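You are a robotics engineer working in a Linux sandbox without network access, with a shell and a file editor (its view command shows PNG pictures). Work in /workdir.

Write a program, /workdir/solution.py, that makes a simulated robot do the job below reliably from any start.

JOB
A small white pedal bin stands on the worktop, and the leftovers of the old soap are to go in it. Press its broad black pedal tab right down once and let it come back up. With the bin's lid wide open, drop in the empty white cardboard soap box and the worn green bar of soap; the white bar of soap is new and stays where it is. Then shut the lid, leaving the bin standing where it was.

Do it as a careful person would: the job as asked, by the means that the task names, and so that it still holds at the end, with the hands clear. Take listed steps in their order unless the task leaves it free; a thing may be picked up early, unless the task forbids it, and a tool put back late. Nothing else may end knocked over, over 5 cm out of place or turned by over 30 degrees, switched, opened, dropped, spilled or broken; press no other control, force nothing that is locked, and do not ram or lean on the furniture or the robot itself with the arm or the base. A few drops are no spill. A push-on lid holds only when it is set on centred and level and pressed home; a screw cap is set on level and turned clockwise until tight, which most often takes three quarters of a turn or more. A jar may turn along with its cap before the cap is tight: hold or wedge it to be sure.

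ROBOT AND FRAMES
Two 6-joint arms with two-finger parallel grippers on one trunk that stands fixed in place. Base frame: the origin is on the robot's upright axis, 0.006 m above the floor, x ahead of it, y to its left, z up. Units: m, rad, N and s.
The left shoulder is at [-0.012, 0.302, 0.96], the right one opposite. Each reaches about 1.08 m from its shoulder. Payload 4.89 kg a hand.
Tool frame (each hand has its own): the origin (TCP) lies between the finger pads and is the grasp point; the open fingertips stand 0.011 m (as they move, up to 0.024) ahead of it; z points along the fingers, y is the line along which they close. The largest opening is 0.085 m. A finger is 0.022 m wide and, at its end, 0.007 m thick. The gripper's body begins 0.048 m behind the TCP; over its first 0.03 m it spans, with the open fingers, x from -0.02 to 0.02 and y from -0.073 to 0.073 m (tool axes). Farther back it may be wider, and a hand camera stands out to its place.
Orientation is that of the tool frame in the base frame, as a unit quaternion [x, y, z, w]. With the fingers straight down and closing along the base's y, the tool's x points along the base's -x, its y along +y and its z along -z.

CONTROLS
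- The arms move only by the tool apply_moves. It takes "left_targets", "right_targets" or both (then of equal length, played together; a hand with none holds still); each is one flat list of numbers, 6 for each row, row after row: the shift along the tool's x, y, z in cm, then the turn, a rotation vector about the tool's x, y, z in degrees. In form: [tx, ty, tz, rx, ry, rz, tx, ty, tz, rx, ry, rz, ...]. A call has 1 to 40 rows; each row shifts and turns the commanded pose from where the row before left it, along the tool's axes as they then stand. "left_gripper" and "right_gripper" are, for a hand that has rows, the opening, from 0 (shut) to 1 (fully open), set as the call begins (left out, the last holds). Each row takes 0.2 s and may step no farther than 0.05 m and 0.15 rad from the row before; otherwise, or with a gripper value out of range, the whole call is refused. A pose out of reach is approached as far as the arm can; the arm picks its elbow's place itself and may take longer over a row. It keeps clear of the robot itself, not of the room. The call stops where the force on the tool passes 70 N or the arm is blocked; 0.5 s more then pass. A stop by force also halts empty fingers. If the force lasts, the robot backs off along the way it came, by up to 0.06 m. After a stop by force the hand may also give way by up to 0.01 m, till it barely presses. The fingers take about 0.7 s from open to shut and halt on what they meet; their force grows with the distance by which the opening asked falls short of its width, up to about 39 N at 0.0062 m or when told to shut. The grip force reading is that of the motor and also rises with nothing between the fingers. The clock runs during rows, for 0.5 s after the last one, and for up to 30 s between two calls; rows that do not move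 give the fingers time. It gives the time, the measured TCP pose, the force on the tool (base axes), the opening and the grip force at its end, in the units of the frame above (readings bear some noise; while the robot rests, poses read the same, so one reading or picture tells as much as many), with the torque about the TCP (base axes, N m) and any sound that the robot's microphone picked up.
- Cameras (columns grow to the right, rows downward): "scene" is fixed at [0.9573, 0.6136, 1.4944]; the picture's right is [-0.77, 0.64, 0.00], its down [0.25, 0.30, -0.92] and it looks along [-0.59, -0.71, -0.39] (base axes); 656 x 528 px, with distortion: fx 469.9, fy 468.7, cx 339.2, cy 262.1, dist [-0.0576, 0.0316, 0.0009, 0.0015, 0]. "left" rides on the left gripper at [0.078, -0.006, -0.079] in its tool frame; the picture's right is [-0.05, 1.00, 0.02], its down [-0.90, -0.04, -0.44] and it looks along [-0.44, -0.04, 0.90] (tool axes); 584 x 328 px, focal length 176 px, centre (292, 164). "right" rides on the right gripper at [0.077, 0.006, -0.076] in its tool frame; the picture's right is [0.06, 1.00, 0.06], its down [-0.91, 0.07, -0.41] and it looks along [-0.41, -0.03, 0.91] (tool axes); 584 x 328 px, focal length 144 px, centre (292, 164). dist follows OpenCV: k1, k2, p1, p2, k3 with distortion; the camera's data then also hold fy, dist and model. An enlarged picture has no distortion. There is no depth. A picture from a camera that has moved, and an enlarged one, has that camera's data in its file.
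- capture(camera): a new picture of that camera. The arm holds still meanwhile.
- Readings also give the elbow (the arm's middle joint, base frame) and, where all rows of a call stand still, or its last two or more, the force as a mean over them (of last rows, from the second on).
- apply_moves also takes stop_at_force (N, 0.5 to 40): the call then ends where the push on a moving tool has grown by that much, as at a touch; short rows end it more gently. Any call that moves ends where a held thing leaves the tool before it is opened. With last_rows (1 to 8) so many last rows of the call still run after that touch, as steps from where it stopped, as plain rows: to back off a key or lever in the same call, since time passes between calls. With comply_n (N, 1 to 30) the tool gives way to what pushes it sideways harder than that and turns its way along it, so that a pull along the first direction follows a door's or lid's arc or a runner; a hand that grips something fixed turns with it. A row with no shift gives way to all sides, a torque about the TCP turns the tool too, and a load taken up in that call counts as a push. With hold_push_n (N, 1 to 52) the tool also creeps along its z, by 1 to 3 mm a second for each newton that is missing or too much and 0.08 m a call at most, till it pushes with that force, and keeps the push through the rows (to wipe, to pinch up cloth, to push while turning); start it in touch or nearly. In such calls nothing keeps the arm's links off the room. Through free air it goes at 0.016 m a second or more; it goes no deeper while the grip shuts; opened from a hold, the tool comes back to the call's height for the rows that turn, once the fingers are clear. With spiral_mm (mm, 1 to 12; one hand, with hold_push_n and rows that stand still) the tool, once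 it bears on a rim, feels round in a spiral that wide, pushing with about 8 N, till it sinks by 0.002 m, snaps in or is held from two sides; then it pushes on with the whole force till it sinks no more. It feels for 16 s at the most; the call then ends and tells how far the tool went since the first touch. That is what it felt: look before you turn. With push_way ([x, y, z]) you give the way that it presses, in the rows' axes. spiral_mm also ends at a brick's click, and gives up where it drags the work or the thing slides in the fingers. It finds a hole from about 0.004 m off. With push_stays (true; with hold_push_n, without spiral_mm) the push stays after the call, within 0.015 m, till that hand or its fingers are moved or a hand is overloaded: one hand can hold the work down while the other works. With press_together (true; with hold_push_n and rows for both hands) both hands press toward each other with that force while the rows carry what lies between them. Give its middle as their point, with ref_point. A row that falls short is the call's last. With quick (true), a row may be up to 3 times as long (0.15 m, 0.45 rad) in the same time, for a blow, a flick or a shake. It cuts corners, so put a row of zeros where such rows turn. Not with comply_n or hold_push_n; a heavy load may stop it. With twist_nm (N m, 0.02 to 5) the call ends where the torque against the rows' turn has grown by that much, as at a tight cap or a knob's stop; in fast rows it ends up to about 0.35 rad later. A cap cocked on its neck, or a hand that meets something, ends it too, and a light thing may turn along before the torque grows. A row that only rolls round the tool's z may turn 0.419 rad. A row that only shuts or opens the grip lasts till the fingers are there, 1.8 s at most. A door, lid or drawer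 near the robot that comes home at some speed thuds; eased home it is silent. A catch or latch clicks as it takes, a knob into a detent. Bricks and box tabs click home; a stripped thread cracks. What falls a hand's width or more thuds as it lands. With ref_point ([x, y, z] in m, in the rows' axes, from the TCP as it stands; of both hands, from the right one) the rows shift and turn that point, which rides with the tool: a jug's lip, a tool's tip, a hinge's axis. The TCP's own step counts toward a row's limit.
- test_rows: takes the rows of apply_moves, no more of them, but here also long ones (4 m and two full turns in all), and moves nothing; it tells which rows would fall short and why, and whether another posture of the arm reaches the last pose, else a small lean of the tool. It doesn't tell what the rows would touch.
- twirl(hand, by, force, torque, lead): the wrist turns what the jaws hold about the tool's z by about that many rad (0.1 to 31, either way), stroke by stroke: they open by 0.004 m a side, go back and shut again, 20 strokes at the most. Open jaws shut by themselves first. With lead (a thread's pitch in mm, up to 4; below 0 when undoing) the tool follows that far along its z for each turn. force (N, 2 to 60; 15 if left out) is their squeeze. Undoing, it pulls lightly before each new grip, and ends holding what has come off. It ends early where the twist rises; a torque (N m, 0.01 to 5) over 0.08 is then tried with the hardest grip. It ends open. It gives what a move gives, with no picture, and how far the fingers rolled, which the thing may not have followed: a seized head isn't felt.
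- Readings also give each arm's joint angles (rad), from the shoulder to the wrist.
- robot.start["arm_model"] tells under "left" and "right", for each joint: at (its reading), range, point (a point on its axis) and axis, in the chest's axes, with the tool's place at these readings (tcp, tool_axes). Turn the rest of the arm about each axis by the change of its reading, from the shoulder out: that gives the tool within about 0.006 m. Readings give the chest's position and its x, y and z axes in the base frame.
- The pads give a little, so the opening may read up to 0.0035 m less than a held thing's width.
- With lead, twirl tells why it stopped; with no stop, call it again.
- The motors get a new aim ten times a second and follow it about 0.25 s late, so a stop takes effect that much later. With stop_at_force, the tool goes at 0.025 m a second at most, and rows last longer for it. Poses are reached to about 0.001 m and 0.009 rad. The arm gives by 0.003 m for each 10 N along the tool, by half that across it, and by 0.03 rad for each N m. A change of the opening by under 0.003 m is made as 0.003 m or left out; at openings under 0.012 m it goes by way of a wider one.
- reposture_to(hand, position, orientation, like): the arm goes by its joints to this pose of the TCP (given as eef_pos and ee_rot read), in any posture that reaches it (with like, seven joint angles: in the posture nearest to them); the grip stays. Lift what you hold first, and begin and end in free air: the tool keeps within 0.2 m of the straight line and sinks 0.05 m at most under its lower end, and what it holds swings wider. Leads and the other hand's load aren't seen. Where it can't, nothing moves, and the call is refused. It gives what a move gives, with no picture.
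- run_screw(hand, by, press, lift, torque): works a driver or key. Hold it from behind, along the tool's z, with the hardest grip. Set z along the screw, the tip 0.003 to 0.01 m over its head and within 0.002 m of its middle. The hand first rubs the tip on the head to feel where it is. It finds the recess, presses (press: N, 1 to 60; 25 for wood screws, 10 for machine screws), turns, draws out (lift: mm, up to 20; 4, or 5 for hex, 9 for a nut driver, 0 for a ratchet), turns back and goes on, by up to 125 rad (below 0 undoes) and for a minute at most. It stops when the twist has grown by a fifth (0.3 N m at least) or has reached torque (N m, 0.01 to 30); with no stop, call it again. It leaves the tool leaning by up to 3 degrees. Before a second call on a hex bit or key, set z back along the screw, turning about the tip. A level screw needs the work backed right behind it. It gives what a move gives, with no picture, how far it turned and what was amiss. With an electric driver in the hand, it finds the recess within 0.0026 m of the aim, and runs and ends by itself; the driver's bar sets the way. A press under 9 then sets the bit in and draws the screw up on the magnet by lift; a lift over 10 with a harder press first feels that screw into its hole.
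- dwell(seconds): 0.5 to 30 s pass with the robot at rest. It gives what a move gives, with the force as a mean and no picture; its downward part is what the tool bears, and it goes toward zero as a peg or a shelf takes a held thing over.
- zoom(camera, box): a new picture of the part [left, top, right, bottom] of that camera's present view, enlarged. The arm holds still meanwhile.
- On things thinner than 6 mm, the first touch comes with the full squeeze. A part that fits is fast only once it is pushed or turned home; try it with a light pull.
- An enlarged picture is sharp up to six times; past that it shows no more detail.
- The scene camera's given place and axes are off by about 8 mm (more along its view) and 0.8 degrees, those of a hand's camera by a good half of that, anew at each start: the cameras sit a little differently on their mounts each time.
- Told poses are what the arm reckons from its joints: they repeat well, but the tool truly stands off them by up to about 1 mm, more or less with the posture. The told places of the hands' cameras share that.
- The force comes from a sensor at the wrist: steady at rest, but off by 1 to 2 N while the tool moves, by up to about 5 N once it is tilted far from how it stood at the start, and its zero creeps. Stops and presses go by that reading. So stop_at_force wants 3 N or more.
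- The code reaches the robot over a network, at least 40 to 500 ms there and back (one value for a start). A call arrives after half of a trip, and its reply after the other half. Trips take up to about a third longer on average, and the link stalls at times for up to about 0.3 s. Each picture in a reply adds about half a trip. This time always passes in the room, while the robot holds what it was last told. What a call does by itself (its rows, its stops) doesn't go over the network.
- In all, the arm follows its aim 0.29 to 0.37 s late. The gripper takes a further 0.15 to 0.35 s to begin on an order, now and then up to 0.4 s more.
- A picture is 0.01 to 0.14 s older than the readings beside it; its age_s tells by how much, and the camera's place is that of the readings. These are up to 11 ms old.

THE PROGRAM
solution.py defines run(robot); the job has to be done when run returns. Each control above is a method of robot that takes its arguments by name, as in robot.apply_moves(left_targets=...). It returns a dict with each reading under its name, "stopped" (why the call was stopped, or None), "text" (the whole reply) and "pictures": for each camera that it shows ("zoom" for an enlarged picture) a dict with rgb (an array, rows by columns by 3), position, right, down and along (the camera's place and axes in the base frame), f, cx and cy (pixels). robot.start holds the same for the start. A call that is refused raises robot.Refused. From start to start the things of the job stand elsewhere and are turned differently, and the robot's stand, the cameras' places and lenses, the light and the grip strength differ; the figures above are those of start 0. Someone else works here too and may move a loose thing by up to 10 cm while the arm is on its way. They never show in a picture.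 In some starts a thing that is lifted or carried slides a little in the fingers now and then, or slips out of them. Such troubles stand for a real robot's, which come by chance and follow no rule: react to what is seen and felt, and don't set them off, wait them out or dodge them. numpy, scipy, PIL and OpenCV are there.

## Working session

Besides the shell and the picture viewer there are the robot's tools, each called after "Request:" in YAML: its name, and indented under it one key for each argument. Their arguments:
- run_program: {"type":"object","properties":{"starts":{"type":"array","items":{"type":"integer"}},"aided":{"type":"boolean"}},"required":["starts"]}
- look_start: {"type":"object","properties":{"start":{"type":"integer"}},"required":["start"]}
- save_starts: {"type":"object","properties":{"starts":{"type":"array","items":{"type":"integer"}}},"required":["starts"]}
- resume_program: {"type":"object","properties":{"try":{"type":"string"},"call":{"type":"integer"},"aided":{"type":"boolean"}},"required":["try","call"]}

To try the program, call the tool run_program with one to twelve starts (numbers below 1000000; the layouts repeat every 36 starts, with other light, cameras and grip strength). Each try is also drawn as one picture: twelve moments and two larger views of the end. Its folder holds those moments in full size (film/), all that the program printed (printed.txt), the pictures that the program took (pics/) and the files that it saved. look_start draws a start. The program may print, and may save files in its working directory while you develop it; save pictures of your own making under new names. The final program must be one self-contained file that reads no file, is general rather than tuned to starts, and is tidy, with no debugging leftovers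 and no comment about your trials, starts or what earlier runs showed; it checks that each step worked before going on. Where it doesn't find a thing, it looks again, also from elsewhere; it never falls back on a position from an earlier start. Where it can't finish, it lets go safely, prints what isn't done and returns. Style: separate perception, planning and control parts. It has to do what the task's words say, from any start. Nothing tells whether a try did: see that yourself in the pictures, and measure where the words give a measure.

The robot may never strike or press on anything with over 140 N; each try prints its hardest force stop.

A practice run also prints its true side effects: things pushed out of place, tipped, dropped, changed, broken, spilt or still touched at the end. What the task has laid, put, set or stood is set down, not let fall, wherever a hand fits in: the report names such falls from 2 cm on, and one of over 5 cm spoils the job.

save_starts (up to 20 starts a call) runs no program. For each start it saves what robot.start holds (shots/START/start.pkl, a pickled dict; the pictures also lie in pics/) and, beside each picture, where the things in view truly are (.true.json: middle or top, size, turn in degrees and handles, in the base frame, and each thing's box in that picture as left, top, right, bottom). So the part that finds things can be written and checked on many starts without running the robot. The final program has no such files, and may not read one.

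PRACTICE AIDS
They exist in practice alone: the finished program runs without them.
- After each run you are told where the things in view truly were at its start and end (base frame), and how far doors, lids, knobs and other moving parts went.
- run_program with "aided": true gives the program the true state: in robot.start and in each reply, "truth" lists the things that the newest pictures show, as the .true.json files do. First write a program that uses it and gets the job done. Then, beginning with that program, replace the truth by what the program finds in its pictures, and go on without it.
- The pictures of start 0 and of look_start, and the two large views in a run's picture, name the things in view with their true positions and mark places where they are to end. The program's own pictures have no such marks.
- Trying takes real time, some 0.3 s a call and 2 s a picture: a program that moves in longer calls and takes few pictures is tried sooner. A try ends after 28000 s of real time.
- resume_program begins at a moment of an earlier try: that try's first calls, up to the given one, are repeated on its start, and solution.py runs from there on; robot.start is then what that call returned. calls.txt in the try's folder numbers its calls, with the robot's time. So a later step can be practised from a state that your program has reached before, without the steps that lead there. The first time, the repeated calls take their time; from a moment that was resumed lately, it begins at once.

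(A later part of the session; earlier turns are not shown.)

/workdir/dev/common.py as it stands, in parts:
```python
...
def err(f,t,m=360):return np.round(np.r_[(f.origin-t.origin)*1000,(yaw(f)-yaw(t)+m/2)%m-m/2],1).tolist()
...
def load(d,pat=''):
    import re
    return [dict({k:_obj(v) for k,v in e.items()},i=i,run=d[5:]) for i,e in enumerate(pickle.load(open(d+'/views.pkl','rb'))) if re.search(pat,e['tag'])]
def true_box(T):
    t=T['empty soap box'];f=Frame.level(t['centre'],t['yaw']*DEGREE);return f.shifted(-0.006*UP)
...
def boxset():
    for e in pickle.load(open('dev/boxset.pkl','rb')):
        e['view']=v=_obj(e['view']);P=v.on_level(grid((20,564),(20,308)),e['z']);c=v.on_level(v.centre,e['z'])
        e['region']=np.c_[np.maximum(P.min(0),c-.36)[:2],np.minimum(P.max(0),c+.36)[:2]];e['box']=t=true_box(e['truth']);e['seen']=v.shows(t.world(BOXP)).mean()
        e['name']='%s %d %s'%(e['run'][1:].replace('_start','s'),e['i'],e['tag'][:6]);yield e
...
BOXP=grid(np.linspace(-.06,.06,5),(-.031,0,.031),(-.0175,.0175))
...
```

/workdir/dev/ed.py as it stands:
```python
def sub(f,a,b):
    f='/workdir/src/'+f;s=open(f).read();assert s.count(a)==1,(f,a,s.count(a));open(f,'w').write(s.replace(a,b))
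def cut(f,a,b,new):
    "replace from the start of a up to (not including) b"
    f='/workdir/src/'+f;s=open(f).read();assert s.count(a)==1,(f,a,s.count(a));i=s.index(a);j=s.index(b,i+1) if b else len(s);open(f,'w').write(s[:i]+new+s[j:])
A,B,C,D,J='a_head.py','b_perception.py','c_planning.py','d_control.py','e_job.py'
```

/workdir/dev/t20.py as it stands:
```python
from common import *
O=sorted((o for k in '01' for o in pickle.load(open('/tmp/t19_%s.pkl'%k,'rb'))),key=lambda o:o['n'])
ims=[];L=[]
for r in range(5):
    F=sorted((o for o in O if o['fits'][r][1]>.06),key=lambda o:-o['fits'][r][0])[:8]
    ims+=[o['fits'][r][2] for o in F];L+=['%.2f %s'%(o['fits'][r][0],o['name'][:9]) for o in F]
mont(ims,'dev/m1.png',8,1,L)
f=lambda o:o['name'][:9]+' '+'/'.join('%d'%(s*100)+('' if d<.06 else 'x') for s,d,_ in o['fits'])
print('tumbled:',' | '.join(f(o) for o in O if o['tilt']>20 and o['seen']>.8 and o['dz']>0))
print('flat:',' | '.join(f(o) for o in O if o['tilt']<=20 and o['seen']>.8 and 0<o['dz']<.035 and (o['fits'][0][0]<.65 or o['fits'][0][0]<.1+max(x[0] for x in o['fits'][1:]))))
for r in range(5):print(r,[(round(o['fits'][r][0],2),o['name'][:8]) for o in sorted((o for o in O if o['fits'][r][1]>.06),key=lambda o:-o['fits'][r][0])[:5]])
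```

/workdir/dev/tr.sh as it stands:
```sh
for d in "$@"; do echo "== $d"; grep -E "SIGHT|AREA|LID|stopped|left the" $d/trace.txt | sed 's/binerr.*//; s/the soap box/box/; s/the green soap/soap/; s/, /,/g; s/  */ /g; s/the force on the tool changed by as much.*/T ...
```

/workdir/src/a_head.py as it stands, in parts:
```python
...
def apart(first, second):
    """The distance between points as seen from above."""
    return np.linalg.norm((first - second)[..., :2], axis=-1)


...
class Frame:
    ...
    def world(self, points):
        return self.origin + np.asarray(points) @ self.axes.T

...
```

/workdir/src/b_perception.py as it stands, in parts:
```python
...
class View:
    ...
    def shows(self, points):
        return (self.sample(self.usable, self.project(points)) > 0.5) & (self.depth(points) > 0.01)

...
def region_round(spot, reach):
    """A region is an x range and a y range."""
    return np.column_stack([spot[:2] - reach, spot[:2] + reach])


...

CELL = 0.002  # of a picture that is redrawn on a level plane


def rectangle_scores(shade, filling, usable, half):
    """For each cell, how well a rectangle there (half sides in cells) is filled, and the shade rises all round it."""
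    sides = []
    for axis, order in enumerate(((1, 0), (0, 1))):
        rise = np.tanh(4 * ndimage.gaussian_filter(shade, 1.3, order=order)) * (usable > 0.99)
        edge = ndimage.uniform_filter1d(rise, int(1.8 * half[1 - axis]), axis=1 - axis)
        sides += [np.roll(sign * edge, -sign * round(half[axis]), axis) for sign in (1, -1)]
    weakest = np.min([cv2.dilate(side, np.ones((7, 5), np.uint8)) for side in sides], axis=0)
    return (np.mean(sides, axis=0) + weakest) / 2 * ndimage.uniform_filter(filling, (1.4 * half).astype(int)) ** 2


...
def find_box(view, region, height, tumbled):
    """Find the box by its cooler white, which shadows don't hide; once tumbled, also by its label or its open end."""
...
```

View /workdir/dev/m1.png

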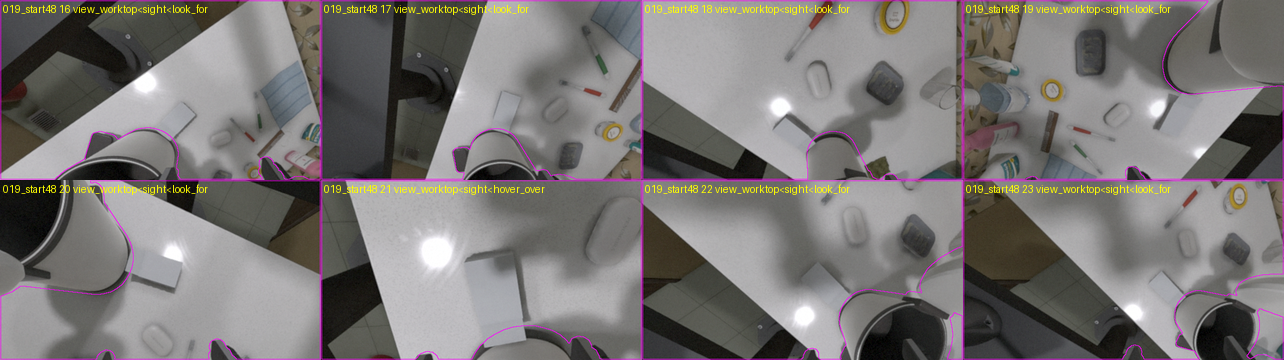

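```bash
cd /workdir; ls dev; cat dev/common.py; cat dev/r19.sh; cat dev/t19.py; nproc; ls runs/*/views.pkl | wc -l
```

```text
boxset.pkl
boxset.py
build.sh
common.py
ed.py
faults.py
fing.py
geo.py
lib0.py
m1.png
m2.png
mont.py
r19.sh
shim.py
show.py
t1.py
t10.py
t11.py
t12.py
t13.py
t14.py
t15.py
t16.py
t17.py
t18.py
t19.py
t2.py
t20.py
t21.py
t3.py
t4.py
t5.py
t5_body.py
t6.py
t7.py
t8.py
t9.py
tab.py
top.py
tr.sh
tumble.py
v.py
import pickle,glob,sys,time,os
sys.path.insert(0,'/workdir/dev');from mont import mont
for _f in sorted(glob.glob('/workdir/src/[a-e]_*.py')):exec(compile(open(_f).read(),_f,'exec'))
def tool_of(p,h):
    S=p['state'];return Frame(np.array(S[h+'_eef_pos']),Rotation.from_quat(S[h+'_ee_rot']).as_matrix())
def true_bin(T):
    t=T['pedal bin'];return Frame.level([*t['centre'][:2],t['foot_top_z'][0]],(t['yaw']-90)*DEGREE)
def yaw(f):return np.degrees(np.arctan2(f.axes[1,0],f.axes[0,0]))
def err(f,t,m=360):return np.round(np.r_[(f.origin-t.origin)*1000,(yaw(f)-yaw(t)+m/2)%m-m/2],1).tolist()
def draw(v,*outs):
    im=(255*(v.rgb/255.)**0.7).astype('u1')
    for o in outs:
        for a in v.project(o.ends):cv2.line(im,*[tuple(np.round(np.clip(x,-1e4,1e4)*16).astype(int).tolist()) for x in (a[0]*.7+a[1]*.3,a[0]*.3+a[1]*.7)],(255,0,0),1,cv2.LINE_AA,4)
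    return im
def draw_sup(v,o,blur=1.3,step=STRONG_EDGE,k=1):
    im=(255*(v.rgb/255.)**0.6).astype('u1');im=cv2.resize(im,None,fx=k,fy=k,interpolation=cv2.INTER_CUBIC)
    S=v.support(o.ends,o.signed,blur,step)
    for a,s in zip((v.project(o.ends)+.5)*k-.5,S):
        c=(0,255,0) if s>0.45 else (255,255,0) if s>0.15 else (0,128,255) if s>-0.15 else (255,0,0)
        cv2.line(im,*[tuple(np.round(np.clip(x,-1e4,1e4)*16).astype(int).tolist()) for x in (a[0]*.8+a[1]*.2,a[0]*.2+a[1]*.8)],c,1,cv2.LINE_AA,4)
    return im
def _obj(o):
    if isinstance(o,dict) and 'cls' in o:
        d={k:_obj(v) for k,v in o.items() if k!='cls'}
        if o['cls']=='View':
            v=View(dict(rgb=d['rgb'],position=d['eye'],right=d['axes'][:,0],down=d['axes'][:,1],along=d['axes'][:,2],f=d['focal'],cx=d['centre'][0]+.5,cy=d['centre'][1]+.5));v.usable=d['usable'].astype('f4');return v
        d.setdefault('half_width',0.78);C=globals()[o['cls']];return C(**{k:v for k,v in d.items() if k in C.__dataclass_fields__})
    return o
def load(d,pat=''):
    import re
    return [dict({k:_obj(v) for k,v in e.items()},i=i,run=d[5:]) for i,e in enumerate(pickle.load(open(d+'/views.pkl','rb'))) if re.search(pat,e['tag'])]
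def true_box(T):
    t=T['empty soap box'];f=Frame.level(t['centre'],t['yaw']*DEGREE);return f.shifted(-0.006*UP)
def old_views(tags):
    "views of the early survey runs with masks"
    for f in sorted(glob.glob('runs/007_*/log.pkl'))+sorted(glob.glob('runs/005_*/log.pkl')):
        P={p['tag']:p for p in pickle.load(open(f,'rb'))};T=P['start']['truth'];tb=true_bin(T)
        for tag in tags:
            if tag not in P:continue
            p=P[tag];h=p['cam'];sh=0
            if 'fingers_'+h in P:
                q=P['fingers_'+h];tool=tool_of(q,h);sh=tool.axes@measure_camera_shift(View(q),tool,q['state'][h+'_width']).frame.origin
            v=View(p,sh);R=turn(UP,np.pi)@FINGERS_DOWN;S=hand_spheres(.085);v.mask_spheres(v.eye+(S[:,:3]-CAMERA_PLACE)@R.T,S[:,3]+.002);mask_bin(v,tb,0)
            yield dict(view=v,truth=T,run=f[5:-8],tag=tag,z=tb.origin[2],all=p['truth'],i=0)
def boxset():
    for e in pickle.load(open('dev/boxset.pkl','rb')):
        e['view']=v=_obj(e['view']);P=v.on_level(grid((20,564),(20,308)),e['z']);c=v.on_level(v.centre,e['z'])
        e['region']=np.c_[np.maximum(P.min(0),c-.36)[:2],np.minimum(P.max(0),c+.36)[:2]];e['box']=t=true_box(e['truth']);e['seen']=v.shows(t.world(BOXP)).mean()
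        e['name']='%s %d %s'%(e['run'][1:].replace('_start','s'),e['i'],e['tag'][:6]);yield e
def crop(v,im,P,n=160):
    p=v.project(P);c=p.mean(0);r=np.ptp(p,axis=0).max()*.75;M=np.array([[n/2/r,0,n/2-c[0]*n/2/r],[0,n/2/r,n/2-c[1]*n/2/r]]);return cv2.warpAffine(im,M,(n,n),flags=cv2.INTER_AREA),M
BOXP=grid(np.linspace(-.06,.06,5),(-.031,0,.031),(-.0175,.0175))
def true_soap(T):
    t=T['bar of soap'];return Frame.level(t['centre'],t['yaw']*DEGREE)
SOAPP=corners(np.array([-SOAP_HALF,SOAP_HALF]))
cd /workdir; export OMP_NUM_THREADS=1; python3 dev/t19.py 0 2 & python3 dev/t19.py 1 2; wait; python3 dev/t20.py
# per-rest true and false scores: t19.py part nparts
from common import *
R=[];_fb=find_block
def find_block(*a):
    s=_fb(*a);R.append(s);return replace(s,score=0)
import common;common.find_block=find_block;out=[]
for n,e in enumerate(boxset()):
    if not(n%5==0 or e["truth"]["empty soap box"]["tilt"]>20) or n%int(sys.argv[2])!=int(sys.argv[1]):continue
    v=e['view'];R.clear();find_box(v,e['region'],e['z'],True);t=e['truth']['empty soap box']
    out.append(dict(n=n,name=e['name'],seen=e['seen'],tilt=t['tilt'],dz=t['centre'][2]-e['z'],fits=[(float(s.score),np.hypot(*(s.frame.origin-t['centre'])[:2]),crop(v,draw(v),s.frame.origin+circle(.06,0),140)[0]) for s in R]))
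pickle.dump(out,open('/tmp/t19_%s.pkl'%sys.argv[1],'wb'))
2
54
```

```bash
cd /workdir; cat src/c_planning.py
```

```text
# =============================================================================
# Planning
# =============================================================================

# The right arm; the left one is its mirror image at the same joint angles.
SHOULDER = np.array([0.06, -0.42, 0.96])
UPPER_ARM, FOREARM, WRIST_OFFSET, WRIST_LINK, HAND_LENGTH = 0.425, 0.392, 0.134, 0.100, 0.242
JOINT_RANGE = np.array([[-1.3, -1.2, 0.3, -1.0, 0.4, -2.9], [1.8, 1.8, 2.65, 4.6, 2.75, 2.9]])
JOINTS_ASIDE = np.array([-0.5, -0.2, 1.1, 0.9, 1.57, 0.0])
JOINT_LEVERS = np.array([0.7, 0.7, 0.55, 0.3, 0.27, 0.11])
FINGERS_DOWN = np.diag([1.0, -1.0, -1.0])
CAMERA_PLACE, CLEAR_SIGHT = np.array([0.08, 0.0, -0.08]), unit(np.array([-0.14, 0.0, 1.0]))
PAD_SPHERES = 16
LID_EDGE_SPOTS = np.unique([(x, side * y, LID_BOTTOM) for side in (1, -1) for x, y in
                            ((0.096, 0), (0.1, 0.026), (0.06, 0.052), (0.036, 0.072), (-0.015, 0.079))], axis=0)
LID_TAB_SPOTS = grid((0.11, 0.114), (-0.026, 0, 0.026), [LID_BOTTOM])

# Room left for the things that aren't located one by one.
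LOW_CLUTTER, TALL_CLUTTER, BACK_WALL_CLUTTER, SIDE_WALL_CLUTTER = 0.045, 0.13, 0.17, 0.06
WORKING_GAP, TRAVEL_GAP = 0.006, 0.03
HOVER_HEIGHT = TALL_CLUTTER + TRAVEL_GAP
NUDGE = 0.09


class Setback(Exception):
    """A step of the job didn't work."""


class NoRoom(Setback):
    """A motion can't be planned."""


def hand_spheres(opening):
    """Spheres (x, y, z, radius) that fill the hand, in its tool frame; the pads come first."""
    tip, half = tip_reach(opening), opening / 2
    knuckle = -0.064 - 0.023 * opening / FULL_OPENING
    quarter = [(0.005, half + 0.002, tip - back, 0.006) for back in (0.006, 0.015, 0.024, 0.033)]
    quarter += [(0.012, half + 0.008, tip - 0.045, 0.009), (0.006, half + 0.026, tip - 0.051, 0.009),
                (0.010, half / 2 + 0.011, tip / 2 - 0.061, 0.012)]
    side = [(0, half / 2 + 0.041, (tip - 0.051 + knuckle) / 2, 0.013), (0, 0.055, knuckle, 0.014)]
    body = [(0, 0, -0.09, 0.04), (0, 0, -0.125, 0.042), (0, 0, -0.16, 0.044), (0, 0, -0.2, 0.044),
            (0, 0, -0.255, 0.053), (0.087, 0, -0.092, 0.026), (0.055, 0, -0.115, 0.025), (-0.04, 0, -0.095, 0.026)]
    return np.array([(x * a, y * b, z, r) for x, y, z, r in quarter for a in (1, -1) for b in (1, -1)]
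                    + [(x, y * b, z, r) for x, y, z, r in side for b in (1, -1)] + body)


def placed(points, origins, axes):
    """The same points in each of many frames."""
    return origins[..., None, :] + points @ np.swapaxes(axes, -1, -2)


@dataclass(frozen=True)
class Arm:
    """An arm's state and kinematics.  The methods take any number of postures or poses at once."""

    hand: str
    joints: np.ndarray
    opening: float
    load: np.ndarray  # spheres in the tool frame

    @property
    def mirror(self):
        return np.array([1.0, -SIDE[self.hand], 1.0])

    def _chain(self, joints):
        pan, lift, bend, pitch, yaw, roll = np.moveaxis(joints[..., None], -2, 0)
        out, across = heading(pan[..., 0]), heading(pan[..., 0] + np.pi / 2)
        elbow = SHOULDER + UPPER_ARM * (np.sin(lift) * out + np.cos(lift) * UP)
        wrist = elbow + FOREARM * (np.sin(lift + bend) * out + np.cos(lift + bend) * UP)
        link = np.cos(lift + bend - pitch) * out - np.sin(lift + bend - pitch) * UP
        z = np.cos(yaw) * across + np.sin(yaw) * np.cross(across, link)
        x = -np.cos(roll) * link - np.sin(roll) * np.cross(z, link)
        return [part * self.mirror for part in (elbow, wrist, across, link, x, z)]

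    def pose(self, joints):
        """The tool's origin and axes."""
        _, wrist, across, link, x, z = self._chain(joints)
        origin = wrist + WRIST_OFFSET * across + WRIST_LINK * link + HAND_LENGTH * z
        return origin, np.stack([x, np.cross(z, x), z], axis=-1)

    def posture(self, origins, axes):
        """The joint angles that give these tool poses; NaN where they are out of reach."""
        x, z = axes[..., 0] * self.mirror, axes[..., 2] * self.mirror
        centre = origins * self.mirror - HAND_LENGTH * z - SHOULDER
        spread = np.maximum(np.hypot(centre[..., 0], centre[..., 1]), WRIST_OFFSET)
        pan = np.arctan2(centre[..., 1], centre[..., 0]) - np.arcsin(WRIST_OFFSET / spread)
        out, across = heading(pan), heading(pan + np.pi / 2)
        link = unit(np.cross(z, across) + 1e-12)
        wrist = centre - WRIST_LINK * link
        reach, rise = dot(wrist, out), wrist[..., 2]
        bend = np.arccos(np.clip((reach ** 2 + rise ** 2 - UPPER_ARM ** 2 - FOREARM ** 2)
                                 / (2 * UPPER_ARM * FOREARM), -1, 1))
        lift = np.arctan2(reach, rise) - np.arctan2(FOREARM * np.sin(bend), UPPER_ARM + FOREARM * np.cos(bend))
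        pitch = lift + bend - np.arctan2(-link[..., 2], dot(link, out))
        roll = np.arctan2(-dot(x, np.cross(z, link)), -dot(x, link))
        joints = np.stack([pan, lift, bend, pitch, np.arccos(np.clip(dot(z, across), -1, 1)), roll], axis=-1)
        return np.where(leeway(joints)[..., None] > 0, joints, np.nan)

    def spheres(self, joints):
        """The centres and the radii of spheres that fill the hand, its load and the arm."""
        elbow, wrist, across, link, _, _ = self._chain(joints)
        shoulder = SHOULDER * self.mirror
        limbs = [(wrist + WRIST_OFFSET * across + share * link, 0.05) for share in (-0.015, 0.045)]
        limbs += [(wrist + share * across, 0.05) for share in (-0.015, 0.03, 0.08)]
        limbs += [(wrist + share * (elbow - wrist), 0.048) for share in np.linspace(0.12, 0.84, 7)]
        limbs += [(elbow + share * across, 0.07) for share in (0.01, 0.08, 0.15)]
        limbs += [(elbow + WRIST_OFFSET * across + share * (shoulder - elbow), 0.065) for share in (0.2, 0.4, 0.6, 0.8)]
        carried = np.vstack([hand_spheres(self.opening), self.load])
        centres = [placed(carried[:, :3], *self.pose(joints)), np.stack([centre for centre, _ in limbs], axis=-2)]
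        return np.concatenate(centres, axis=-2), np.r_[carried[:, 3], [radius for _, radius in limbs]]


def leeway(joints):
    """The least angle that any joint has left to its limit."""
    return np.minimum(joints - JOINT_RANGE[0], JOINT_RANGE[1] - joints).min(axis=-1)


def sweep(change):
    """About how far a change of the joint angles moves the hand."""
    return np.linalg.norm(change * JOINT_LEVERS, axis=-1)


def leaning(frame, about_x, about_y, rolls):
    """Tool axes that point down, rolled and then leant about a frame's x and y (degrees), and the leans (rad)."""
    angles = grid(about_x, about_y, rolls) * DEGREE
    turns = Rotation.from_rotvec(angles * [1, 1, 0]) * Rotation.from_rotvec(angles * UP)
    return frame.axes @ turns.as_matrix() @ FINGERS_DOWN, angles[:, :2]


def lowest_tip(opening, axes):
    """The lowest point of the fingers, from the TCP."""
    pads = hand_spheres(opening)[:PAD_SPHERES]
    bottoms = placed(pads[:, :3], np.zeros(3), axes) - pads[:, 3:] * UP
    return bottoms[np.arange(len(axes)), bottoms[..., 2].argmin(axis=1)]


@dataclass(frozen=True)
class Scene:
    """What is known of the room."""

    worktop: Frame  # the middle of its front edge, x toward the wall
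    depth: float
    half_width: float
    bin: Frame
    lid_angle: float = 0.0
    lid_swing: float = 0.0  # by which the lid is about to rise
    jugs: tuple = ()  # wherever one seems to stand

    @property
    def height(self):
        return self.worktop.origin[2]

    def raised(self, by):
        return replace(self, worktop=self.worktop.shifted(by * UP), bin=self.bin.shifted(by * UP))

    def lid_distance(self, points, least, most):
        """Distance to all that the lid sweeps between two angles."""
        x, y, z = np.moveaxis(self.bin.local(points) - HINGE, -1, 0)
        angle = np.clip(np.arctan2(z - x, z + x) + np.pi / 4, least, most)
        shut = HINGE + np.stack([x * np.cos(angle) + z * np.sin(angle), y, z * np.cos(angle) - x * np.sin(angle)], -1)
        tiers = ((BIN_RADIUS, LID_SHOULDER), (0.086, 0.25), (0.06, LID_TOP))
        return np.min([block_distance(shut, LID_TAB)]
                      + [tube_distance(shut, radius, LID_BOTTOM, top) for radius, top in tiers], axis=0)

    def distance(self, points, clutter, handled=None):
        """Distance to the nearest solid, apart from the "pedal" or the "lid" while that is handled."""
        inward, aside, height = np.moveaxis(self.worktop.local(points), -1, 0)
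        at_bin = self.bin.local(points)
        distances = [outside_by(-inward, height - clutter),
                     self.depth - BACK_WALL_CLUTTER - inward, self.half_width - SIDE_WALL_CLUTTER - np.abs(aside),
                     tube_distance(at_bin, BIN_RADIUS, 0, RIM_HEIGHT, MOUTH_RADIUS), block_distance(at_bin, HINGE_BLOCK)]
        if handled != "pedal":
            distances.append(block_distance(at_bin, PEDAL))
        if handled != "lid":
            distances.append(self.lid_distance(points, self.lid_angle, self.lid_angle + self.lid_swing))
        return np.min(distances, axis=0)


@dataclass(frozen=True)
class Plan:
    """Tool poses to pass through in straight lines, and the arm's postures there."""

    planner: "Planner"
    poses: list
    postures: np.ndarray
    cost: float

    @property
    def hand(self):
        return self.planner.arm.hand

    @property
    def swept_arm(self):
        return replace(self.planner.arm, joints=self.postures)

    def way(self):
        """Postures that lead to the first pose, or None."""
        return self.planner.route(self.postures[0])


def choose(plans, purpose):
    """The cheapest plan to which there is a free way."""
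    for plan in sorted(plans, key=lambda plan: plan.cost)[:4]:
        if plan.way is not None:
            return plan
    raise NoRoom(f"there is no room to {purpose}")


@dataclass(frozen=True)
class Planner:
    """Plans for one arm that keep clear of the other.  They come as lists, which are empty if nothing works."""

    scene: Scene
    arm: Arm
    other: Arm

    def with_arm(self, **changes):
        return replace(self, arm=replace(self.arm, **changes))

    def with_lid(self, least, most):
        return replace(self, scene=replace(self.scene, lid_angle=least, lid_swing=most - least))

    def alone(self):
        return replace(self, other=replace(self.other, joints=JOINTS_ASIDE))

    def _distance(self, points, clutter, handled=None):
        centres, radii = self.other.spheres(np.atleast_2d(self.other.joints))
        to_other = np.min([(cdist(points.reshape(-1, 3), each) - radii).min(axis=1) for each in centres], axis=0)
        return np.minimum(self.scene.distance(points, clutter, handled), to_other.reshape(points.shape[:-1]) - 0.02)

    def travel_gap(self, joints):
        centres, radii = self.arm.spheres(joints)
        return (self._distance(centres, TALL_CLUTTER) - radii).min(axis=-1)

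    def working_gap(self, joints, handled=None):
        """Like travel_gap, but the fingers need only half the room, and may go down among the low things."""
        centres, radii = self.arm.spheres(joints)
        fingers = radii < 0.02
        gaps = self._distance(centres, np.where(fingers, -0.05, LOW_CLUTTER), handled) - radii
        return (gaps * np.where(fingers, 2, 1)).min(axis=-1)

    def crowding(self, joints):
        """0 well clear of a jug, and 1 at a touch; in between, its handle may be in the way."""
        centres, radii = self.arm.spheres(joints)
        gaps = [tube_distance(jug.local(centres), JUG_RADIUS, 0, JUG_HEIGHT) - radii for jug in self.scene.jugs]
        return sum(np.clip(1 - gap.min(axis=(1, 2)) / JUG_HANDLE, 0, 1.5) ** 2 for gap in gaps)

    def _rank(self, waypoints, axes, costs, gap_of, least_gap=WORKING_GAP):
        """Of many candidates, each with fixed axes, the best few that differ, are in reach and stay clear."""
        origins = np.stack(waypoints, axis=1)
        postures = self.arm.posture(origins, axes[:, None])
        usable = np.flatnonzero(np.nan_to_num(np.ptp(postures, axis=1), nan=np.inf).max(axis=1) < 1.5)
        if not len(usable):
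            return []
        origins, axes, postures = origins[usable], axes[usable], postures[usable]
        spare = gap_of(postures).min(axis=1) - least_gap
        costs = (costs[usable] + 1.5 * np.exp(-np.maximum(spare, 0) / 0.012) + 2 * self.crowding(postures)
                 + 0.6 * np.exp(-leeway(postures).min(axis=1) / 0.15) + 0.4 * sweep(postures[:, 0] - self.arm.joints))
        plans, left = [], spare > 0
        while left.any() and len(plans) < 3:
            best = np.argmin(np.where(left, costs, np.inf))
            plans.append(Plan(self, [Frame(origin, axes[best]) for origin in origins[best]], postures[best], costs[best]))
            left &= sweep(postures[:, 0] - postures[best, 0]) > 0.2
        return plans

    def _stopovers(self, ends):
        """Free postures between two others: over the way between them, and strewn round it."""
        origins, axes = self.arm.pose(np.linspace(*ends, 5))
        raised = [self.arm.posture(origins * [1, 1, 0] + (origins[[0, -1], 2].max() + extra) * UP, axes)
                  for extra in (0.0, 0.05, 0.12, 0.2)]
        random = np.random.default_rng(0)
        strewn = ends[0] + random.random((900, 1)) * (ends[1] - ends[0])
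        strewn += random.normal(size=strewn.shape) * random.uniform(0.1, 0.5, (len(strewn), 1))
        postures = np.vstack([*raised, strewn])
        return postures[(leeway(postures) > 0) & (self.travel_gap(postures) > TRAVEL_GAP + 0.01)][:200]

    def route(self, goal):
        """Postures that lead to the goal in free air, or None; a load stays over the worktop if it can."""
        ends = np.array([self.arm.joints, goal])
        end_gaps = self.travel_gap(ends)
        nodes = np.vstack([ends, self._stopovers(ends)])
        lengths = sweep(nodes[:, None] - nodes)

        def inward(joints):
            return self.scene.worktop.local(self.arm.pose(joints)[0])[..., 0].min()

        @functools.cache
        def leg(first, last):
            """How far inside the front edge the hand stays between two nodes; NaN if it isn't clear."""
            path = np.linspace(nodes[first], nodes[last], 2 + int(lengths[first, last] / 0.015))
            needed = np.minimum((end_gaps - 0.003 + 0.1 * sweep(path[:, None] - ends)).min(axis=1), TRAVEL_GAP)
            return inward(path) if (self.travel_gap(path) >= needed).all() else np.nan

        totals = lengths[0][:, None] + lengths + lengths[1] + 0.1 * (lengths > 0)
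        for limit in ([min(inward(ends) - 0.01, 0.15)] if len(self.arm.load) else []) + [-np.inf]:
            for a, b in zip(*np.unravel_index(np.argsort(totals, axis=None)[:12000], totals.shape)):
                if leg(0, a) > limit and leg(b, 1) > limit and leg(a, b) > limit:
                    return nodes[list(dict.fromkeys((0, a, b, 1)))]
        return None

    def look(self, target, distance, side=UP, freedom=20):
        """Poses whose camera has the target in free sight, from within `freedom` degrees of a side."""
        leans = np.linspace(-freedom, freedom, 5) * DEGREE
        sides = Rotation.from_rotvec(grid(leans, leans, [0]) @ facing(side).T).apply(unit(side))
        sight_lines = target + sides[:, None] * np.linspace(0.45 * distance, distance, 8)[:, None]
        hidden = np.exp(-np.maximum(self._distance(sight_lines, 0.0).min(axis=1), 0) / 0.04)
        side_costs = 2 * hidden + np.linalg.norm(sides - unit(side), axis=1)
        axes, _ = leaning(self.scene.worktop, range(-60, 61, 15), range(-60, 61, 15), range(0, 360, 30))
        off_centre = np.linalg.norm((np.einsum("si,aij->saj", -sides, axes) - CLEAR_SIGHT) * [1, 0.3, 0.3], axis=-1)
        which_side, which_axes = np.nonzero(off_centre < 0.14)
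        axes = axes[which_axes]
        origins = target + distance * sides[which_side] - axes @ CAMERA_PLACE
        costs = side_costs[which_side] + 2 * off_centre[which_side, which_axes]
        return self._rank([origins], axes, costs, self.travel_gap, 0.02)

    def stand_by(self):
        """Poses on the arm's own side, with the bin in view."""
        return self.look(self.scene.bin.world(0.2 * UP), 0.62, np.array([-0.2, SIDE[self.arm.hand], 0.8]), 14)

    def watch_lid(self):
        """Poses from which the lid is seen about edge-on, so that its angle shows well."""
        homeward = unit((SHOULDER * self.arm.mirror - self.scene.bin.origin) * [1, 1, 0])
        hinge_axis = self.scene.bin.axes[:, 1]
        side = np.copysign(1, hinge_axis @ homeward) * hinge_axis + 0.5 * homeward + UP
        return self.look(self.scene.bin.world([-0.04, 0, RIM_HEIGHT]), 0.52, side, 24) or self.stand_by()

    def press(self):
        """Poses of the shut fingers: hovering, just over the pedal, and with it right down."""
        shut = self.with_arm(opening=0.0).with_lid(0.0, LID_ON_PEDAL + 0.1)
        axes, leans = leaning(self.scene.bin, range(-50, 51, 10), range(10, 41, 5), range(0, 360, 15))
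        touch = self.scene.bin.world([0.123, 0, PEDAL[1, 2]] - 0.012 * leans[:, :1] * LEFTWARD) - lowest_tip(0.0, axes)
        over = touch + 0.015 * UP
        hover = over + axes[:, :, 2] / axes[:, 2:, 2] * (HOVER_HEIGHT - PEDAL[1, 2])
        return shut._rank([hover, over, touch - PEDAL_STROKE * UP], axes, np.abs(leans) @ [0.7, 1.0],
                          lambda joints: shut.working_gap(joints, "pedal"))

    def swing(self, angles, spots):
        """Poses of the shut fingers: clear of the lid, just off it, and then pushing its edge to each angle."""
        shut, raising = self.with_arm(opening=0.0), angles[-1] > angles[0]
        axes, leans = leaning(self.scene.bin, range(-75, 76, 15), range(-75, 76, 15), range(0, 360, 30))
        pads = hand_spheres(0.0)[:PAD_SPHERES]

        def away(angle):
            return lid_frame(self.scene.bin, angle).axes[:, 2] * (-1 if raising else 1)

        def touching(spot, angle):
            origins = lid_frame(self.scene.bin, angle).world(spot) + 0.04 * away(angle) - pads[0, 2] * axes[:, :, 2]
            for _ in range(2):
                gaps = self.scene.lid_distance(placed(pads[:, :3], origins, axes), angle, angle) - pads[:, 3]
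                origins = origins - gaps.min(axis=1)[:, None] * away(angle)
            return origins

        def gap_of(joints):
            centres, radii = shut.arm.spheres(joints)
            most = np.r_[angles[0], angles[0], angles][:, None]
            gaps = self.scene.lid_distance(centres, most if raising else 0.0, most) - radii
            gaps[:, 2:, :PAD_SPHERES] = np.inf
            return np.minimum((gaps * np.where(radii < 0.02, 2, 1)).min(axis=-1), shut.working_gap(joints, "lid"))

        plans = []
        for spot in spots:
            pushes = [touching(spot, angle) for angle in angles]
            off = pushes[0] + 0.02 * away(angles[0])
            clear = off + 0.02 * away(angles[0]) - 0.05 * axes[:, :, 2]
            costs = 0.2 * np.linalg.norm(leans, axis=1) - 5 * spot[0] + 4 * abs(spot[1])
            plans += shut._rank([clear, off, *pushes], axes, costs, gap_of)
        return plans

    def grasp(self, thing):
        """Poses of the open hand: hovering, halfway down, and round a thing that was sighted."""
        grip, half = thing.frame, thing.half
        opened = self.with_arm(opening=loose_opening(2 * half[1]))
        most = min(np.degrees((half[2] - 0.009) / half[1]), 15)  # sideways, so that the higher finger keeps a hold
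        axes, leans = leaning(grip, np.linspace(-most, most, 5), range(-45, 46, 15), (0, 180))
        costs = np.abs(leans) @ [2.5, 1.0]
        tips = np.maximum(0.003, 2 * half[2] - 0.025 - 2 * half[1] * np.abs(axes[:, 2:, 1]))
        heights = self.scene.height + tips - lowest_tip(2 * half[1], axes)[:, 2:]
        lift = UP - axes[:, :, 2]
        lift *= (HOVER_HEIGHT + 0.01 - tips) / lift[:, 2:]
        plans = []
        for along in (0.0, -0.012, 0.012):
            held = grip.world([along, 0, 0]) * [1, 1, 0] + heights * UP
            plans += opened._rank([held + lift, held + lift / 2, held], axes, costs + 20 * abs(along), opened.working_gap)
        return plans

    def nudge(self, thing):
        """Poses of the shut fingers that slide a thing lengthwise into the open: over, at and past its end, and up."""
        shut = self.with_arm(opening=0.0)
        axes, leans = leaning(thing.frame, range(-45, 46, 15), range(-30, 31, 15), range(0, 360, 90))
        lift = axes[:, :, 2] / axes[:, 2:, 2] * HOVER_HEIGHT
        plans = []
        for way in (thing.frame.axes[:, 0], -thing.frame.axes[:, 0]):
            goal = thing.frame.origin + NUDGE * way
            room = min(self.scene.distance(goal, -1.0), self.scene.worktop.local(goal)[0])
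            if room > thing.half[1] + 0.015:
                behind = thing.frame.origin - (thing.half[0] + 0.025) * way + (0.007 - thing.half[2]) * UP
                start = behind - lowest_tip(0.0, axes)
                end = start + (NUDGE + 0.015) * way
                costs = np.linalg.norm(leans, axis=1) - 10 * room
                plans += shut._rank([start + lift, start, end, end + lift], axes, costs, shut.working_gap)
        return plans

    def drop(self):
        """Poses with the load over the bin's mouth, and as deep in it as the hand has room for."""
        axes, leans = leaning(self.scene.bin, range(-45, 46, 15), range(-45, 46, 15), range(0, 360, 20))
        centred = self.scene.bin.world([0, 0, RIM_HEIGHT]) - axes @ self.arm.load[:, :3].mean(axis=0)
        opened = self.with_arm(opening=loose_opening(self.arm.opening))
        turns = Rotation.from_matrix(self.arm.pose(self.arm.joints)[1].T @ axes).magnitude()
        plans = []
        for height in (-0.015, 0.005, 0.03, 0.055):
            costs = 0.8 * np.linalg.norm(leans, axis=1) + 0.15 * turns + 14 * height
            plans += opened._rank([centred + 0.07 * UP, centred + height * UP], axes, costs, opened.travel_gap, 0.008)
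        return plans


# The lid is taken over just under where the pedal holds it, and then pushed ever farther until it stays.
# After each push the finger waits at the catching angle, should the lid sink back.
HOLDING, CATCHING = LID_ON_PEDAL - 2 * DEGREE, 79 * DEGREE
PUSHES = np.array([92.5, 94.5, 96.5]) * DEGREE


def plan_lid_check(swing, watcher):
    """Where the other arm can see whether the lid stays open while this swing is made."""
    planner = Planner(swing.planner.scene, watcher, swing.swept_arm).with_lid(HOLDING, LID_WIDE_OPEN)
    return choose(planner.watch_lid(), "watch the lid")


def plan_opening(planners):
    """Four plans that fit together: to press the pedal, to watch that, to swing the lid back, and to watch that."""
    for press in sorted((plan for planner in planners for plan in planner.press()), key=lambda plan: plan.cost):
        with contextlib.suppress(NoRoom):
            choose([press], "reach the pedal")
            helping = Planner(press.planner.scene, press.planner.other, press.swept_arm)
            watch = choose(helping.watch_lid(), "watch the lid")
            helping = helping.with_arm(joints=watch.postures[0]).with_lid(LID_ON_PEDAL, LID_ON_PEDAL)
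            swing = choose(helping.swing(np.r_[HOLDING, CATCHING, PUSHES], LID_EDGE_SPOTS), "take the lid over")
            return press, watch, swing, plan_lid_check(swing, replace(press.planner.arm, joints=press.postures[0]))
    raise NoRoom("there is no room to work the pedal and the lid")


def loose_opening(width):
    return min(width + 0.026, FULL_OPENING)


def load_spheres(thing, tool):
    """Spheres that fill a thing that was sighted, in the frame of the tool that takes it."""
    radius = thing.half.min()
    x, y, z = thing.half - radius * np.array([0.7, 0.7, 1.0])
    centres = tool.local(thing.frame.world(np.unique(grid((-x, 0, x), (-y, y), (-z, z)), axis=0)))
    return np.column_stack([centres, np.full(len(centres), radius)])
```

```bash
cd /workdir; cat dev/boxset.py; cat > dev/t22.py <<'E'
# old/new rectangle score on the flat box
from common import *
import common
def new_scores(shade, filling, usable, half):
    sides = []
    for axis, order in enumerate(((1, 0), (0, 1))):
        rise = np.tanh(4 * ndimage.gaussian_filter(shade, 1.3, order=order))
        for sign in (1, -1):
            edge = ndimage.uniform_filter1d(np.where(usable > 0.99, sign * rise, HID), int(1.8 * half[1 - axis]), axis=1 - axis)
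            sides.append(np.roll(edge, -sign * round(half[axis]), axis))
    weakest = np.min([cv2.dilate(side, np.ones((7, 5), np.uint8)) for side in sides], axis=0)
    return (np.mean(sides, axis=0) + weakest) / 2 * ndimage.uniform_filter(filling*usable, (1.4 * half).astype(int)) ** 2
HID=np.float32(0.45)
old=rectangle_scores;out=[]
def both(v,reg,z,t,name,seen):
    r=[]
    for f in (old,new_scores):
        common.rectangle_scores=f;s=find_box(v,reg,z,False);r+=[float(s.score),apart(s.frame.origin,t.origin)*1e3,err(s.frame,t,180)[3]]
    out.append((name,seen,*r))
k,n=int(sys.argv[1]),int(sys.argv[2])
for i,e in enumerate(boxset()):
    if i%n==k and e['truth']['empty soap box']['tilt']<20 and (i%6<2 or 0.3<e['seen']<1):both(e['view'],e['region'],e['z'],e['box'],e['name'],e['seen'])
for i,e in enumerate(load('runs/019_start48','sight')):
    t=true_box(e['truth']);v=e['view']
    if i%n==k:both(v,region_round(t.origin,.2),e['scene'].height,t,'s48 %d'%e['i'],v.shows(t.world(BOXP)).mean())
pickle.dump(out,open('/tmp/t22_%d.pkl'%k,'wb'))
E
export OMP_NUM_THREADS=1; time (python3 dev/t22.py 0 2 & python3 dev/t22.py 1 2; wait)
python3 - <<'E'
import pickle,numpy as np
R=sorted(pickle.load(open('/tmp/t22_0.pkl','rb'))+pickle.load(open('/tmp/t22_1.pkl','rb')));print(len(R))
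for r in R:
    if abs(r[2]-r[5])>0.04 and max(r[2],r[5])>0.4:print('%-20s seen %.2f old %.2f e%3.0f a%3.0f new %.2f e%3.0f a%3.0f'%r)
print('false max old',max(r[2] for r in R if r[3]>30),'new',max(r[5] for r in R if r[6]>30))
E
```

```text
# collect all worktop views with truth into dev/boxset.pkl
from common import *
def plain(v):return dict(cls='View',rgb=v.rgb,eye=v.eye,axes=v.axes,focal=v.focal,centre=v.centre,usable=v.usable.astype('u1'))
try:S=pickle.load(open('dev/boxset.pkl','rb'))
except FileNotFoundError:
    S=[dict(view=plain(e['view']),run=e['run'],tag=e['tag'],z=e['z'],truth=e['truth'],i=0) for e in old_views(['tile_left','tile_right','box','soap'])]
have={s['run'] for s in S}
for f in sorted(glob.glob('runs/*/views.pkl')):
    if f[5:-10] in have:continue
    for e in load(f[:-10],'view_worktop'):
        if 'empty soap box' in e['truth'] and e['scene']:S.append(dict(view=plain(e['view']),run=e['run'],tag=e['tag'].split('<')[1],z=e['scene'].height,truth=e['truth'],i=e['i']))
pickle.dump(S,open('dev/boxset.pkl','wb'));print(len(S))
149
05s2 0 tile_r        seen 0.00 old 0.27 e413 a-33 new 0.42 e416 a-12
14s18 22 sight       seen 0.00 old 0.35 e211 a-68 new 0.43 e207 a-68
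15s43 41 sight       seen 1.00 old 0.27 e731 a 35 new 0.40 e193 a-64
15s43 47 sight       seen 0.03 old 0.37 e1074 a  2 new 0.44 e526 a -1
s48 16               seen 0.93 old 0.36 e  1 a  1 new 0.63 e  1 a  1
s48 17               seen 0.93 old 0.39 e  6 a  1 new 0.62 e  4 a  1
s48 18               seen 0.93 old 0.42 e  6 a -2 new 0.63 e  5 a  1
s48 20               seen 0.93 old 0.39 e  5 a  1 new 0.64 e  5 a -2
s48 21               seen 0.90 old 0.33 e  2 a  1 new 0.61 e  2 a  1
s48 22               seen 0.93 old 0.47 e  4 a  1 new 0.62 e  4 a  1
s48 23               seen 0.93 old 0.43 e  7 a  1 new 0.64 e  7 a  1
s48 24               seen 0.93 old 0.43 e  8 a  1 new 0.62 e  8 a  1
s48 25               seen 0.93 old 0.48 e  5 a -2 new 0.68 e  5 a  1
s48 27               seen 0.93 old 0.39 e  5 a -2 new 0.65 e  5 a -2
s48 28               seen 0.93 old 0.43 e  6 a  1 new 0.64 e  6 a  1
s48 30               seen 0.93 old 0.39 e  7 a -2 new 0.63 e  5 a  1
s48 31               seen 0.93 old 0.35 e  5 a  1 new 0.62 e  5 a  1
s48 32               seen 1.00 old 0.49 e  2 a  1 new 0.58 e  2 a  1
s48 33               seen 0.93 old 0.41 e  6 a -2 new 0.64 e  5 a -2
s48 34               seen 0.93 old 0.36 e  6 a  4 new 0.63 e  5 a  1
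s48 35               seen 1.00 old 0.47 e  4 a  1 new 0.54 e  2 a  1
s48 36               seen 0.93 old 0.61 e  7 a -2 new 0.73 e  6 a -2
s48 37               seen 0.93 old 0.37 e  6 a  7 new 0.63 e  5 a -2
false max old 0.4755174219608307 new 0.4755174219608307
real	2m52.669s
user	5m27.510s
sys	0m13.866s
```

```bash
cd /workdir/dev; python3 - <<'E'
from ed import *
sub(B,'''        rise = np.tanh(4 * ndimage.gaussian_filter(shade, 1.3, order=order)) * (usable > 0.99)
        edge = ndimage.uniform_filter1d(rise, int(1.8 * half[1 - axis]), axis=1 - axis)
        sides += [np.roll(sign * edge, -sign * round(half[axis]), axis) for sign in (1, -1)]
    weakest = np.min([cv2.dilate(side, np.ones((7, 5), np.uint8)) for side in sides], axis=0)
    return (np.mean(sides, axis=0) + weakest) / 2 * ndimage.uniform_filter(filling, (1.4 * half).astype(int)) ** 2
''','''        rise = np.tanh(4 * ndimage.gaussian_filter(shade, 1.3, order=order))
        for sign in (1, -1):
            outward = np.where(usable > 0.99, sign * rise, HIDDEN_EDGE)
            edge = ndimage.uniform_filter1d(outward, int(1.8 * half[1 - axis]), axis=1 - axis)
            sides.append(np.roll(edge, -sign * round(half[axis]), axis))
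    weakest = np.min([cv2.dilate(side, np.ones((7, 5), np.uint8)) for side in sides], axis=0)
    filled = ndimage.uniform_filter(filling * usable, (1.4 * half).astype(int))
    return (np.mean(sides, axis=0) + weakest) / 2 * filled ** 2
''')
sub(B,'''CELL = 0.002  # of a picture that is redrawn on a level plane
''','''CELL = 0.002  # of a picture that is redrawn on a level plane
HIDDEN_EDGE = 0.45  # what an edge counts where it can't be seen
''')
E
cd ..; cat runs/019_start44/printed.txt | cut -c1-200; bash dev/tr.sh runs/019_start44; grep -n "pick_up" runs/019_start44/trace.txt | grep -v hover_over | cut -c1-200
```

```text
Trying again, as the lid can't be made out.
Trying again, as the fingers didn't close on the soap box.
Trying again, as the soap box didn't land in the bin.
Trying again, as the fingers didn't close on the soap box.
Trying again, as the fingers didn't close on the soap box.
Trying again, as the fingers didn't close on the soap box.
Stopping, as the fingers didn't close on the soap box. Not done: drop the soap box in, drop the green soap in, shut the lid.
cpu 108 pics 31
== runs/019_start44
 LID 68.5 true 68.2 pedal 6.5 ; LID None true 94.0 pedal -0.0 ; LID 93.5 true 94.0 pedal -0.0 ; SIGHT box ok ('0.92',[0.543,0.296,0.861],81,0.0175) true ([0.542,0.296,0.866],80.0,0)
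 SIGHT box ok ('0.91',[0.541,0.291,0.861],81,0.0175) true ([0.542,0.296,0.866],80.0,0)
 SIGHT box no ('0.54',[0.545,0.382,0.861],81,0.0175) true ([0.544,0.382,0.866],80.0,0)
 SIGHT box no ('0.36',[0.543,0.377,0.861],78,0.0175) true ([0.544,0.382,0.866],80.0,0)
 SIGHT box ok ('0.91',[0.544,0.382,0.861],81,0.0175) true ([0.544,0.382,0.866],80.0,0)
 SIGHT box ok ('0.95',[0.545,0.382,0.861],81,0.0175) true ([0.544,0.382,0.866],80.0,0)
 SIGHT box ok ('0.96',[0.542,0.377,0.861],81,0.0175) true ([0.544,0.382,0.866],80.0,0)
 SIGHT INJECT 0.143
 AREA False; SIGHT box ok ('0.79',[0.731,-0.151,0.874],48,0.031) true ([0.732,-0.135,0.859],48.0,174)
 SIGHT box ok ('0.79',[0.727,-0.156,0.874],48,0.031) true ([0.732,-0.135,0.859],48.0,174)
 SIGHT box ok ('0.81',[0.734,-0.149,0.874],51,0.031) true ([0.732,-0.135,0.859],48.0,174)
 SIGHT box ok ('0.79',[0.727,-0.156,0.874],48,0.031) true ([0.734,-0.136,0.859],48.0,174)
 SIGHT box ok ('0.81',[0.734,-0.149,0.874],51,0.031) true ([0.734,-0.136,0.859],48.0,174)
 SIGHT box ok ('0.75',[0.729,-0.156,0.874],51,0.031) true ([0.734,-0.136,0.859],48.0,174)
 SIGHT box ok ('0.79',[0.735,-0.149,0.874],51,0.031) true ([0.734,-0.136,0.859],48.0,174)
 SIGHT box ok ('0.79',[0.727,-0.152,0.874],48,0.031) true ([0.73,-0.132,0.859],48.0,174)
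 SIGHT box ok ('0.79',[0.733,-0.147,0.874],48,0.031) true ([0.73,-0.132,0.859],48.0,174)

39:161.3 l move<feel<pick_up 33 [0.5426, 0.2956, 0.8708] F [0.2, -0.2, 1.0] w 0.0851 0.1  
40:163.8 l set_opening<pick_up<throw_away 6 [0.5426, 0.2956, 0.8709] F [0.3, -0.4, 0.9] w 0.0591 0.0  
41:166.1 l set_opening<pick_up<throw_away 6 [0.5426, 0.2956, 0.8709] F [-0.3, -0.3, 1.3] w 0.0851 0.1  
42:168.2 l move<pick_up<throw_away 7 [0.5428, 0.2959, 1.0309] F [0.3, 0.0, 0.1] w 0.0851 0.1  
53:190.8 l move<feel<pick_up 34 [0.5457, 0.3816, 0.8716] F [0.0, -0.3, 0.5] w 0.0851 0.1  
54:193.2 l set_opening<pick_up<throw_away 6 [0.5456, 0.3816, 0.872] F [0.7, -0.1, 1.9] w 0.0613 9.8  
70:238.3 r move<feel<pick_up 28 [0.7268, -0.1564, 0.9016] F [0.7, -0.6, 1.0] w 0.0599 0.0  
71:240.5 r set_opening<pick_up<throw_away 6 [0.7266, -0.1559, 0.9048] F [-1.0, 0.2, 4.5] w 0.0311 0.2  
72:243.4 r set_opening<pick_up<throw_away 6 [0.7266, -0.1559, 0.9051] F [0.3, -0.2, 0.4] w 0.0599 0.1  
73:245.3 r move<pick_up<throw_away 6 [0.7281, -0.1564, 1.0336] F [0.2, -0.3, 0.4] w 0.0599 0.0  
80:263.2 r move<feel<pick_up 28 [0.7275, -0.1558, 0.9034] F [0.2, -0.2, 0.9] w 0.0599 0.1  
81:265.7 r set_opening<pick_up<throw_away 6 [0.7276, -0.1559, 0.9049] F [-0.3, -0.9, 4.0] w 0.0311 0.4  
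82:268.0 r set_opening<pick_up<throw_away 6 [0.7277, -0.1558, 0.903] F [0.4, -0.4, 0.5] w 0.0599 0.1  
83:270.1 r move<pick_up<throw_away 6 [0.7267, -0.1564, 1.0366] F [0.6, 0.0, -0.5] w 0.0599 0.0  
90:287.9 r move<feel<pick_up 28 [0.729, -0.1556, 0.9033] F [0.5, -0.2, 0.8] w 0.0599 0.1  
91:290.4 r set_opening<pick_up<throw_away 6 [0.7291, -0.1556, 0.9048] F [0.2, -0.3, 3.3] w 0.0316 0.9  
92:292.9 r set_opening<pick_up<throw_away 6 [0.7293, -0.1554, 0.9035] F [0.3, -0.1, 0.4] w 0.0605 0.1  
93:294.8 r move<pick_up<throw_away 6 [0.7287, -0.1565, 1.0363] F [0.5, -0.4, -0.1] w 0.0605 0.0  
100:313.3 r move<feel<pick_up 28 [0.7281, -0.1523, 0.9038] F [0.4, -0.4, 1.1] w 0.0605 0.1  
101:315.8 r set_opening<pick_up<throw_away 6 [0.7286, -0.1528, 0.9049] F [0.4, -1.7, 3.4] w 0.0316 0.1  
102:318.2 r set_opening<pick_up<throw_away 6 [0.7284, -0.1518, 0.9036] F [0.3, -0.4, 0.6] w 0.0605 0.0  
103:320.1 r move<pick_up<throw_away 6 [0.7266, -0.1529, 1.0364] F [0.9, -0.2, -0.1] w 0.0605 0.1  
```

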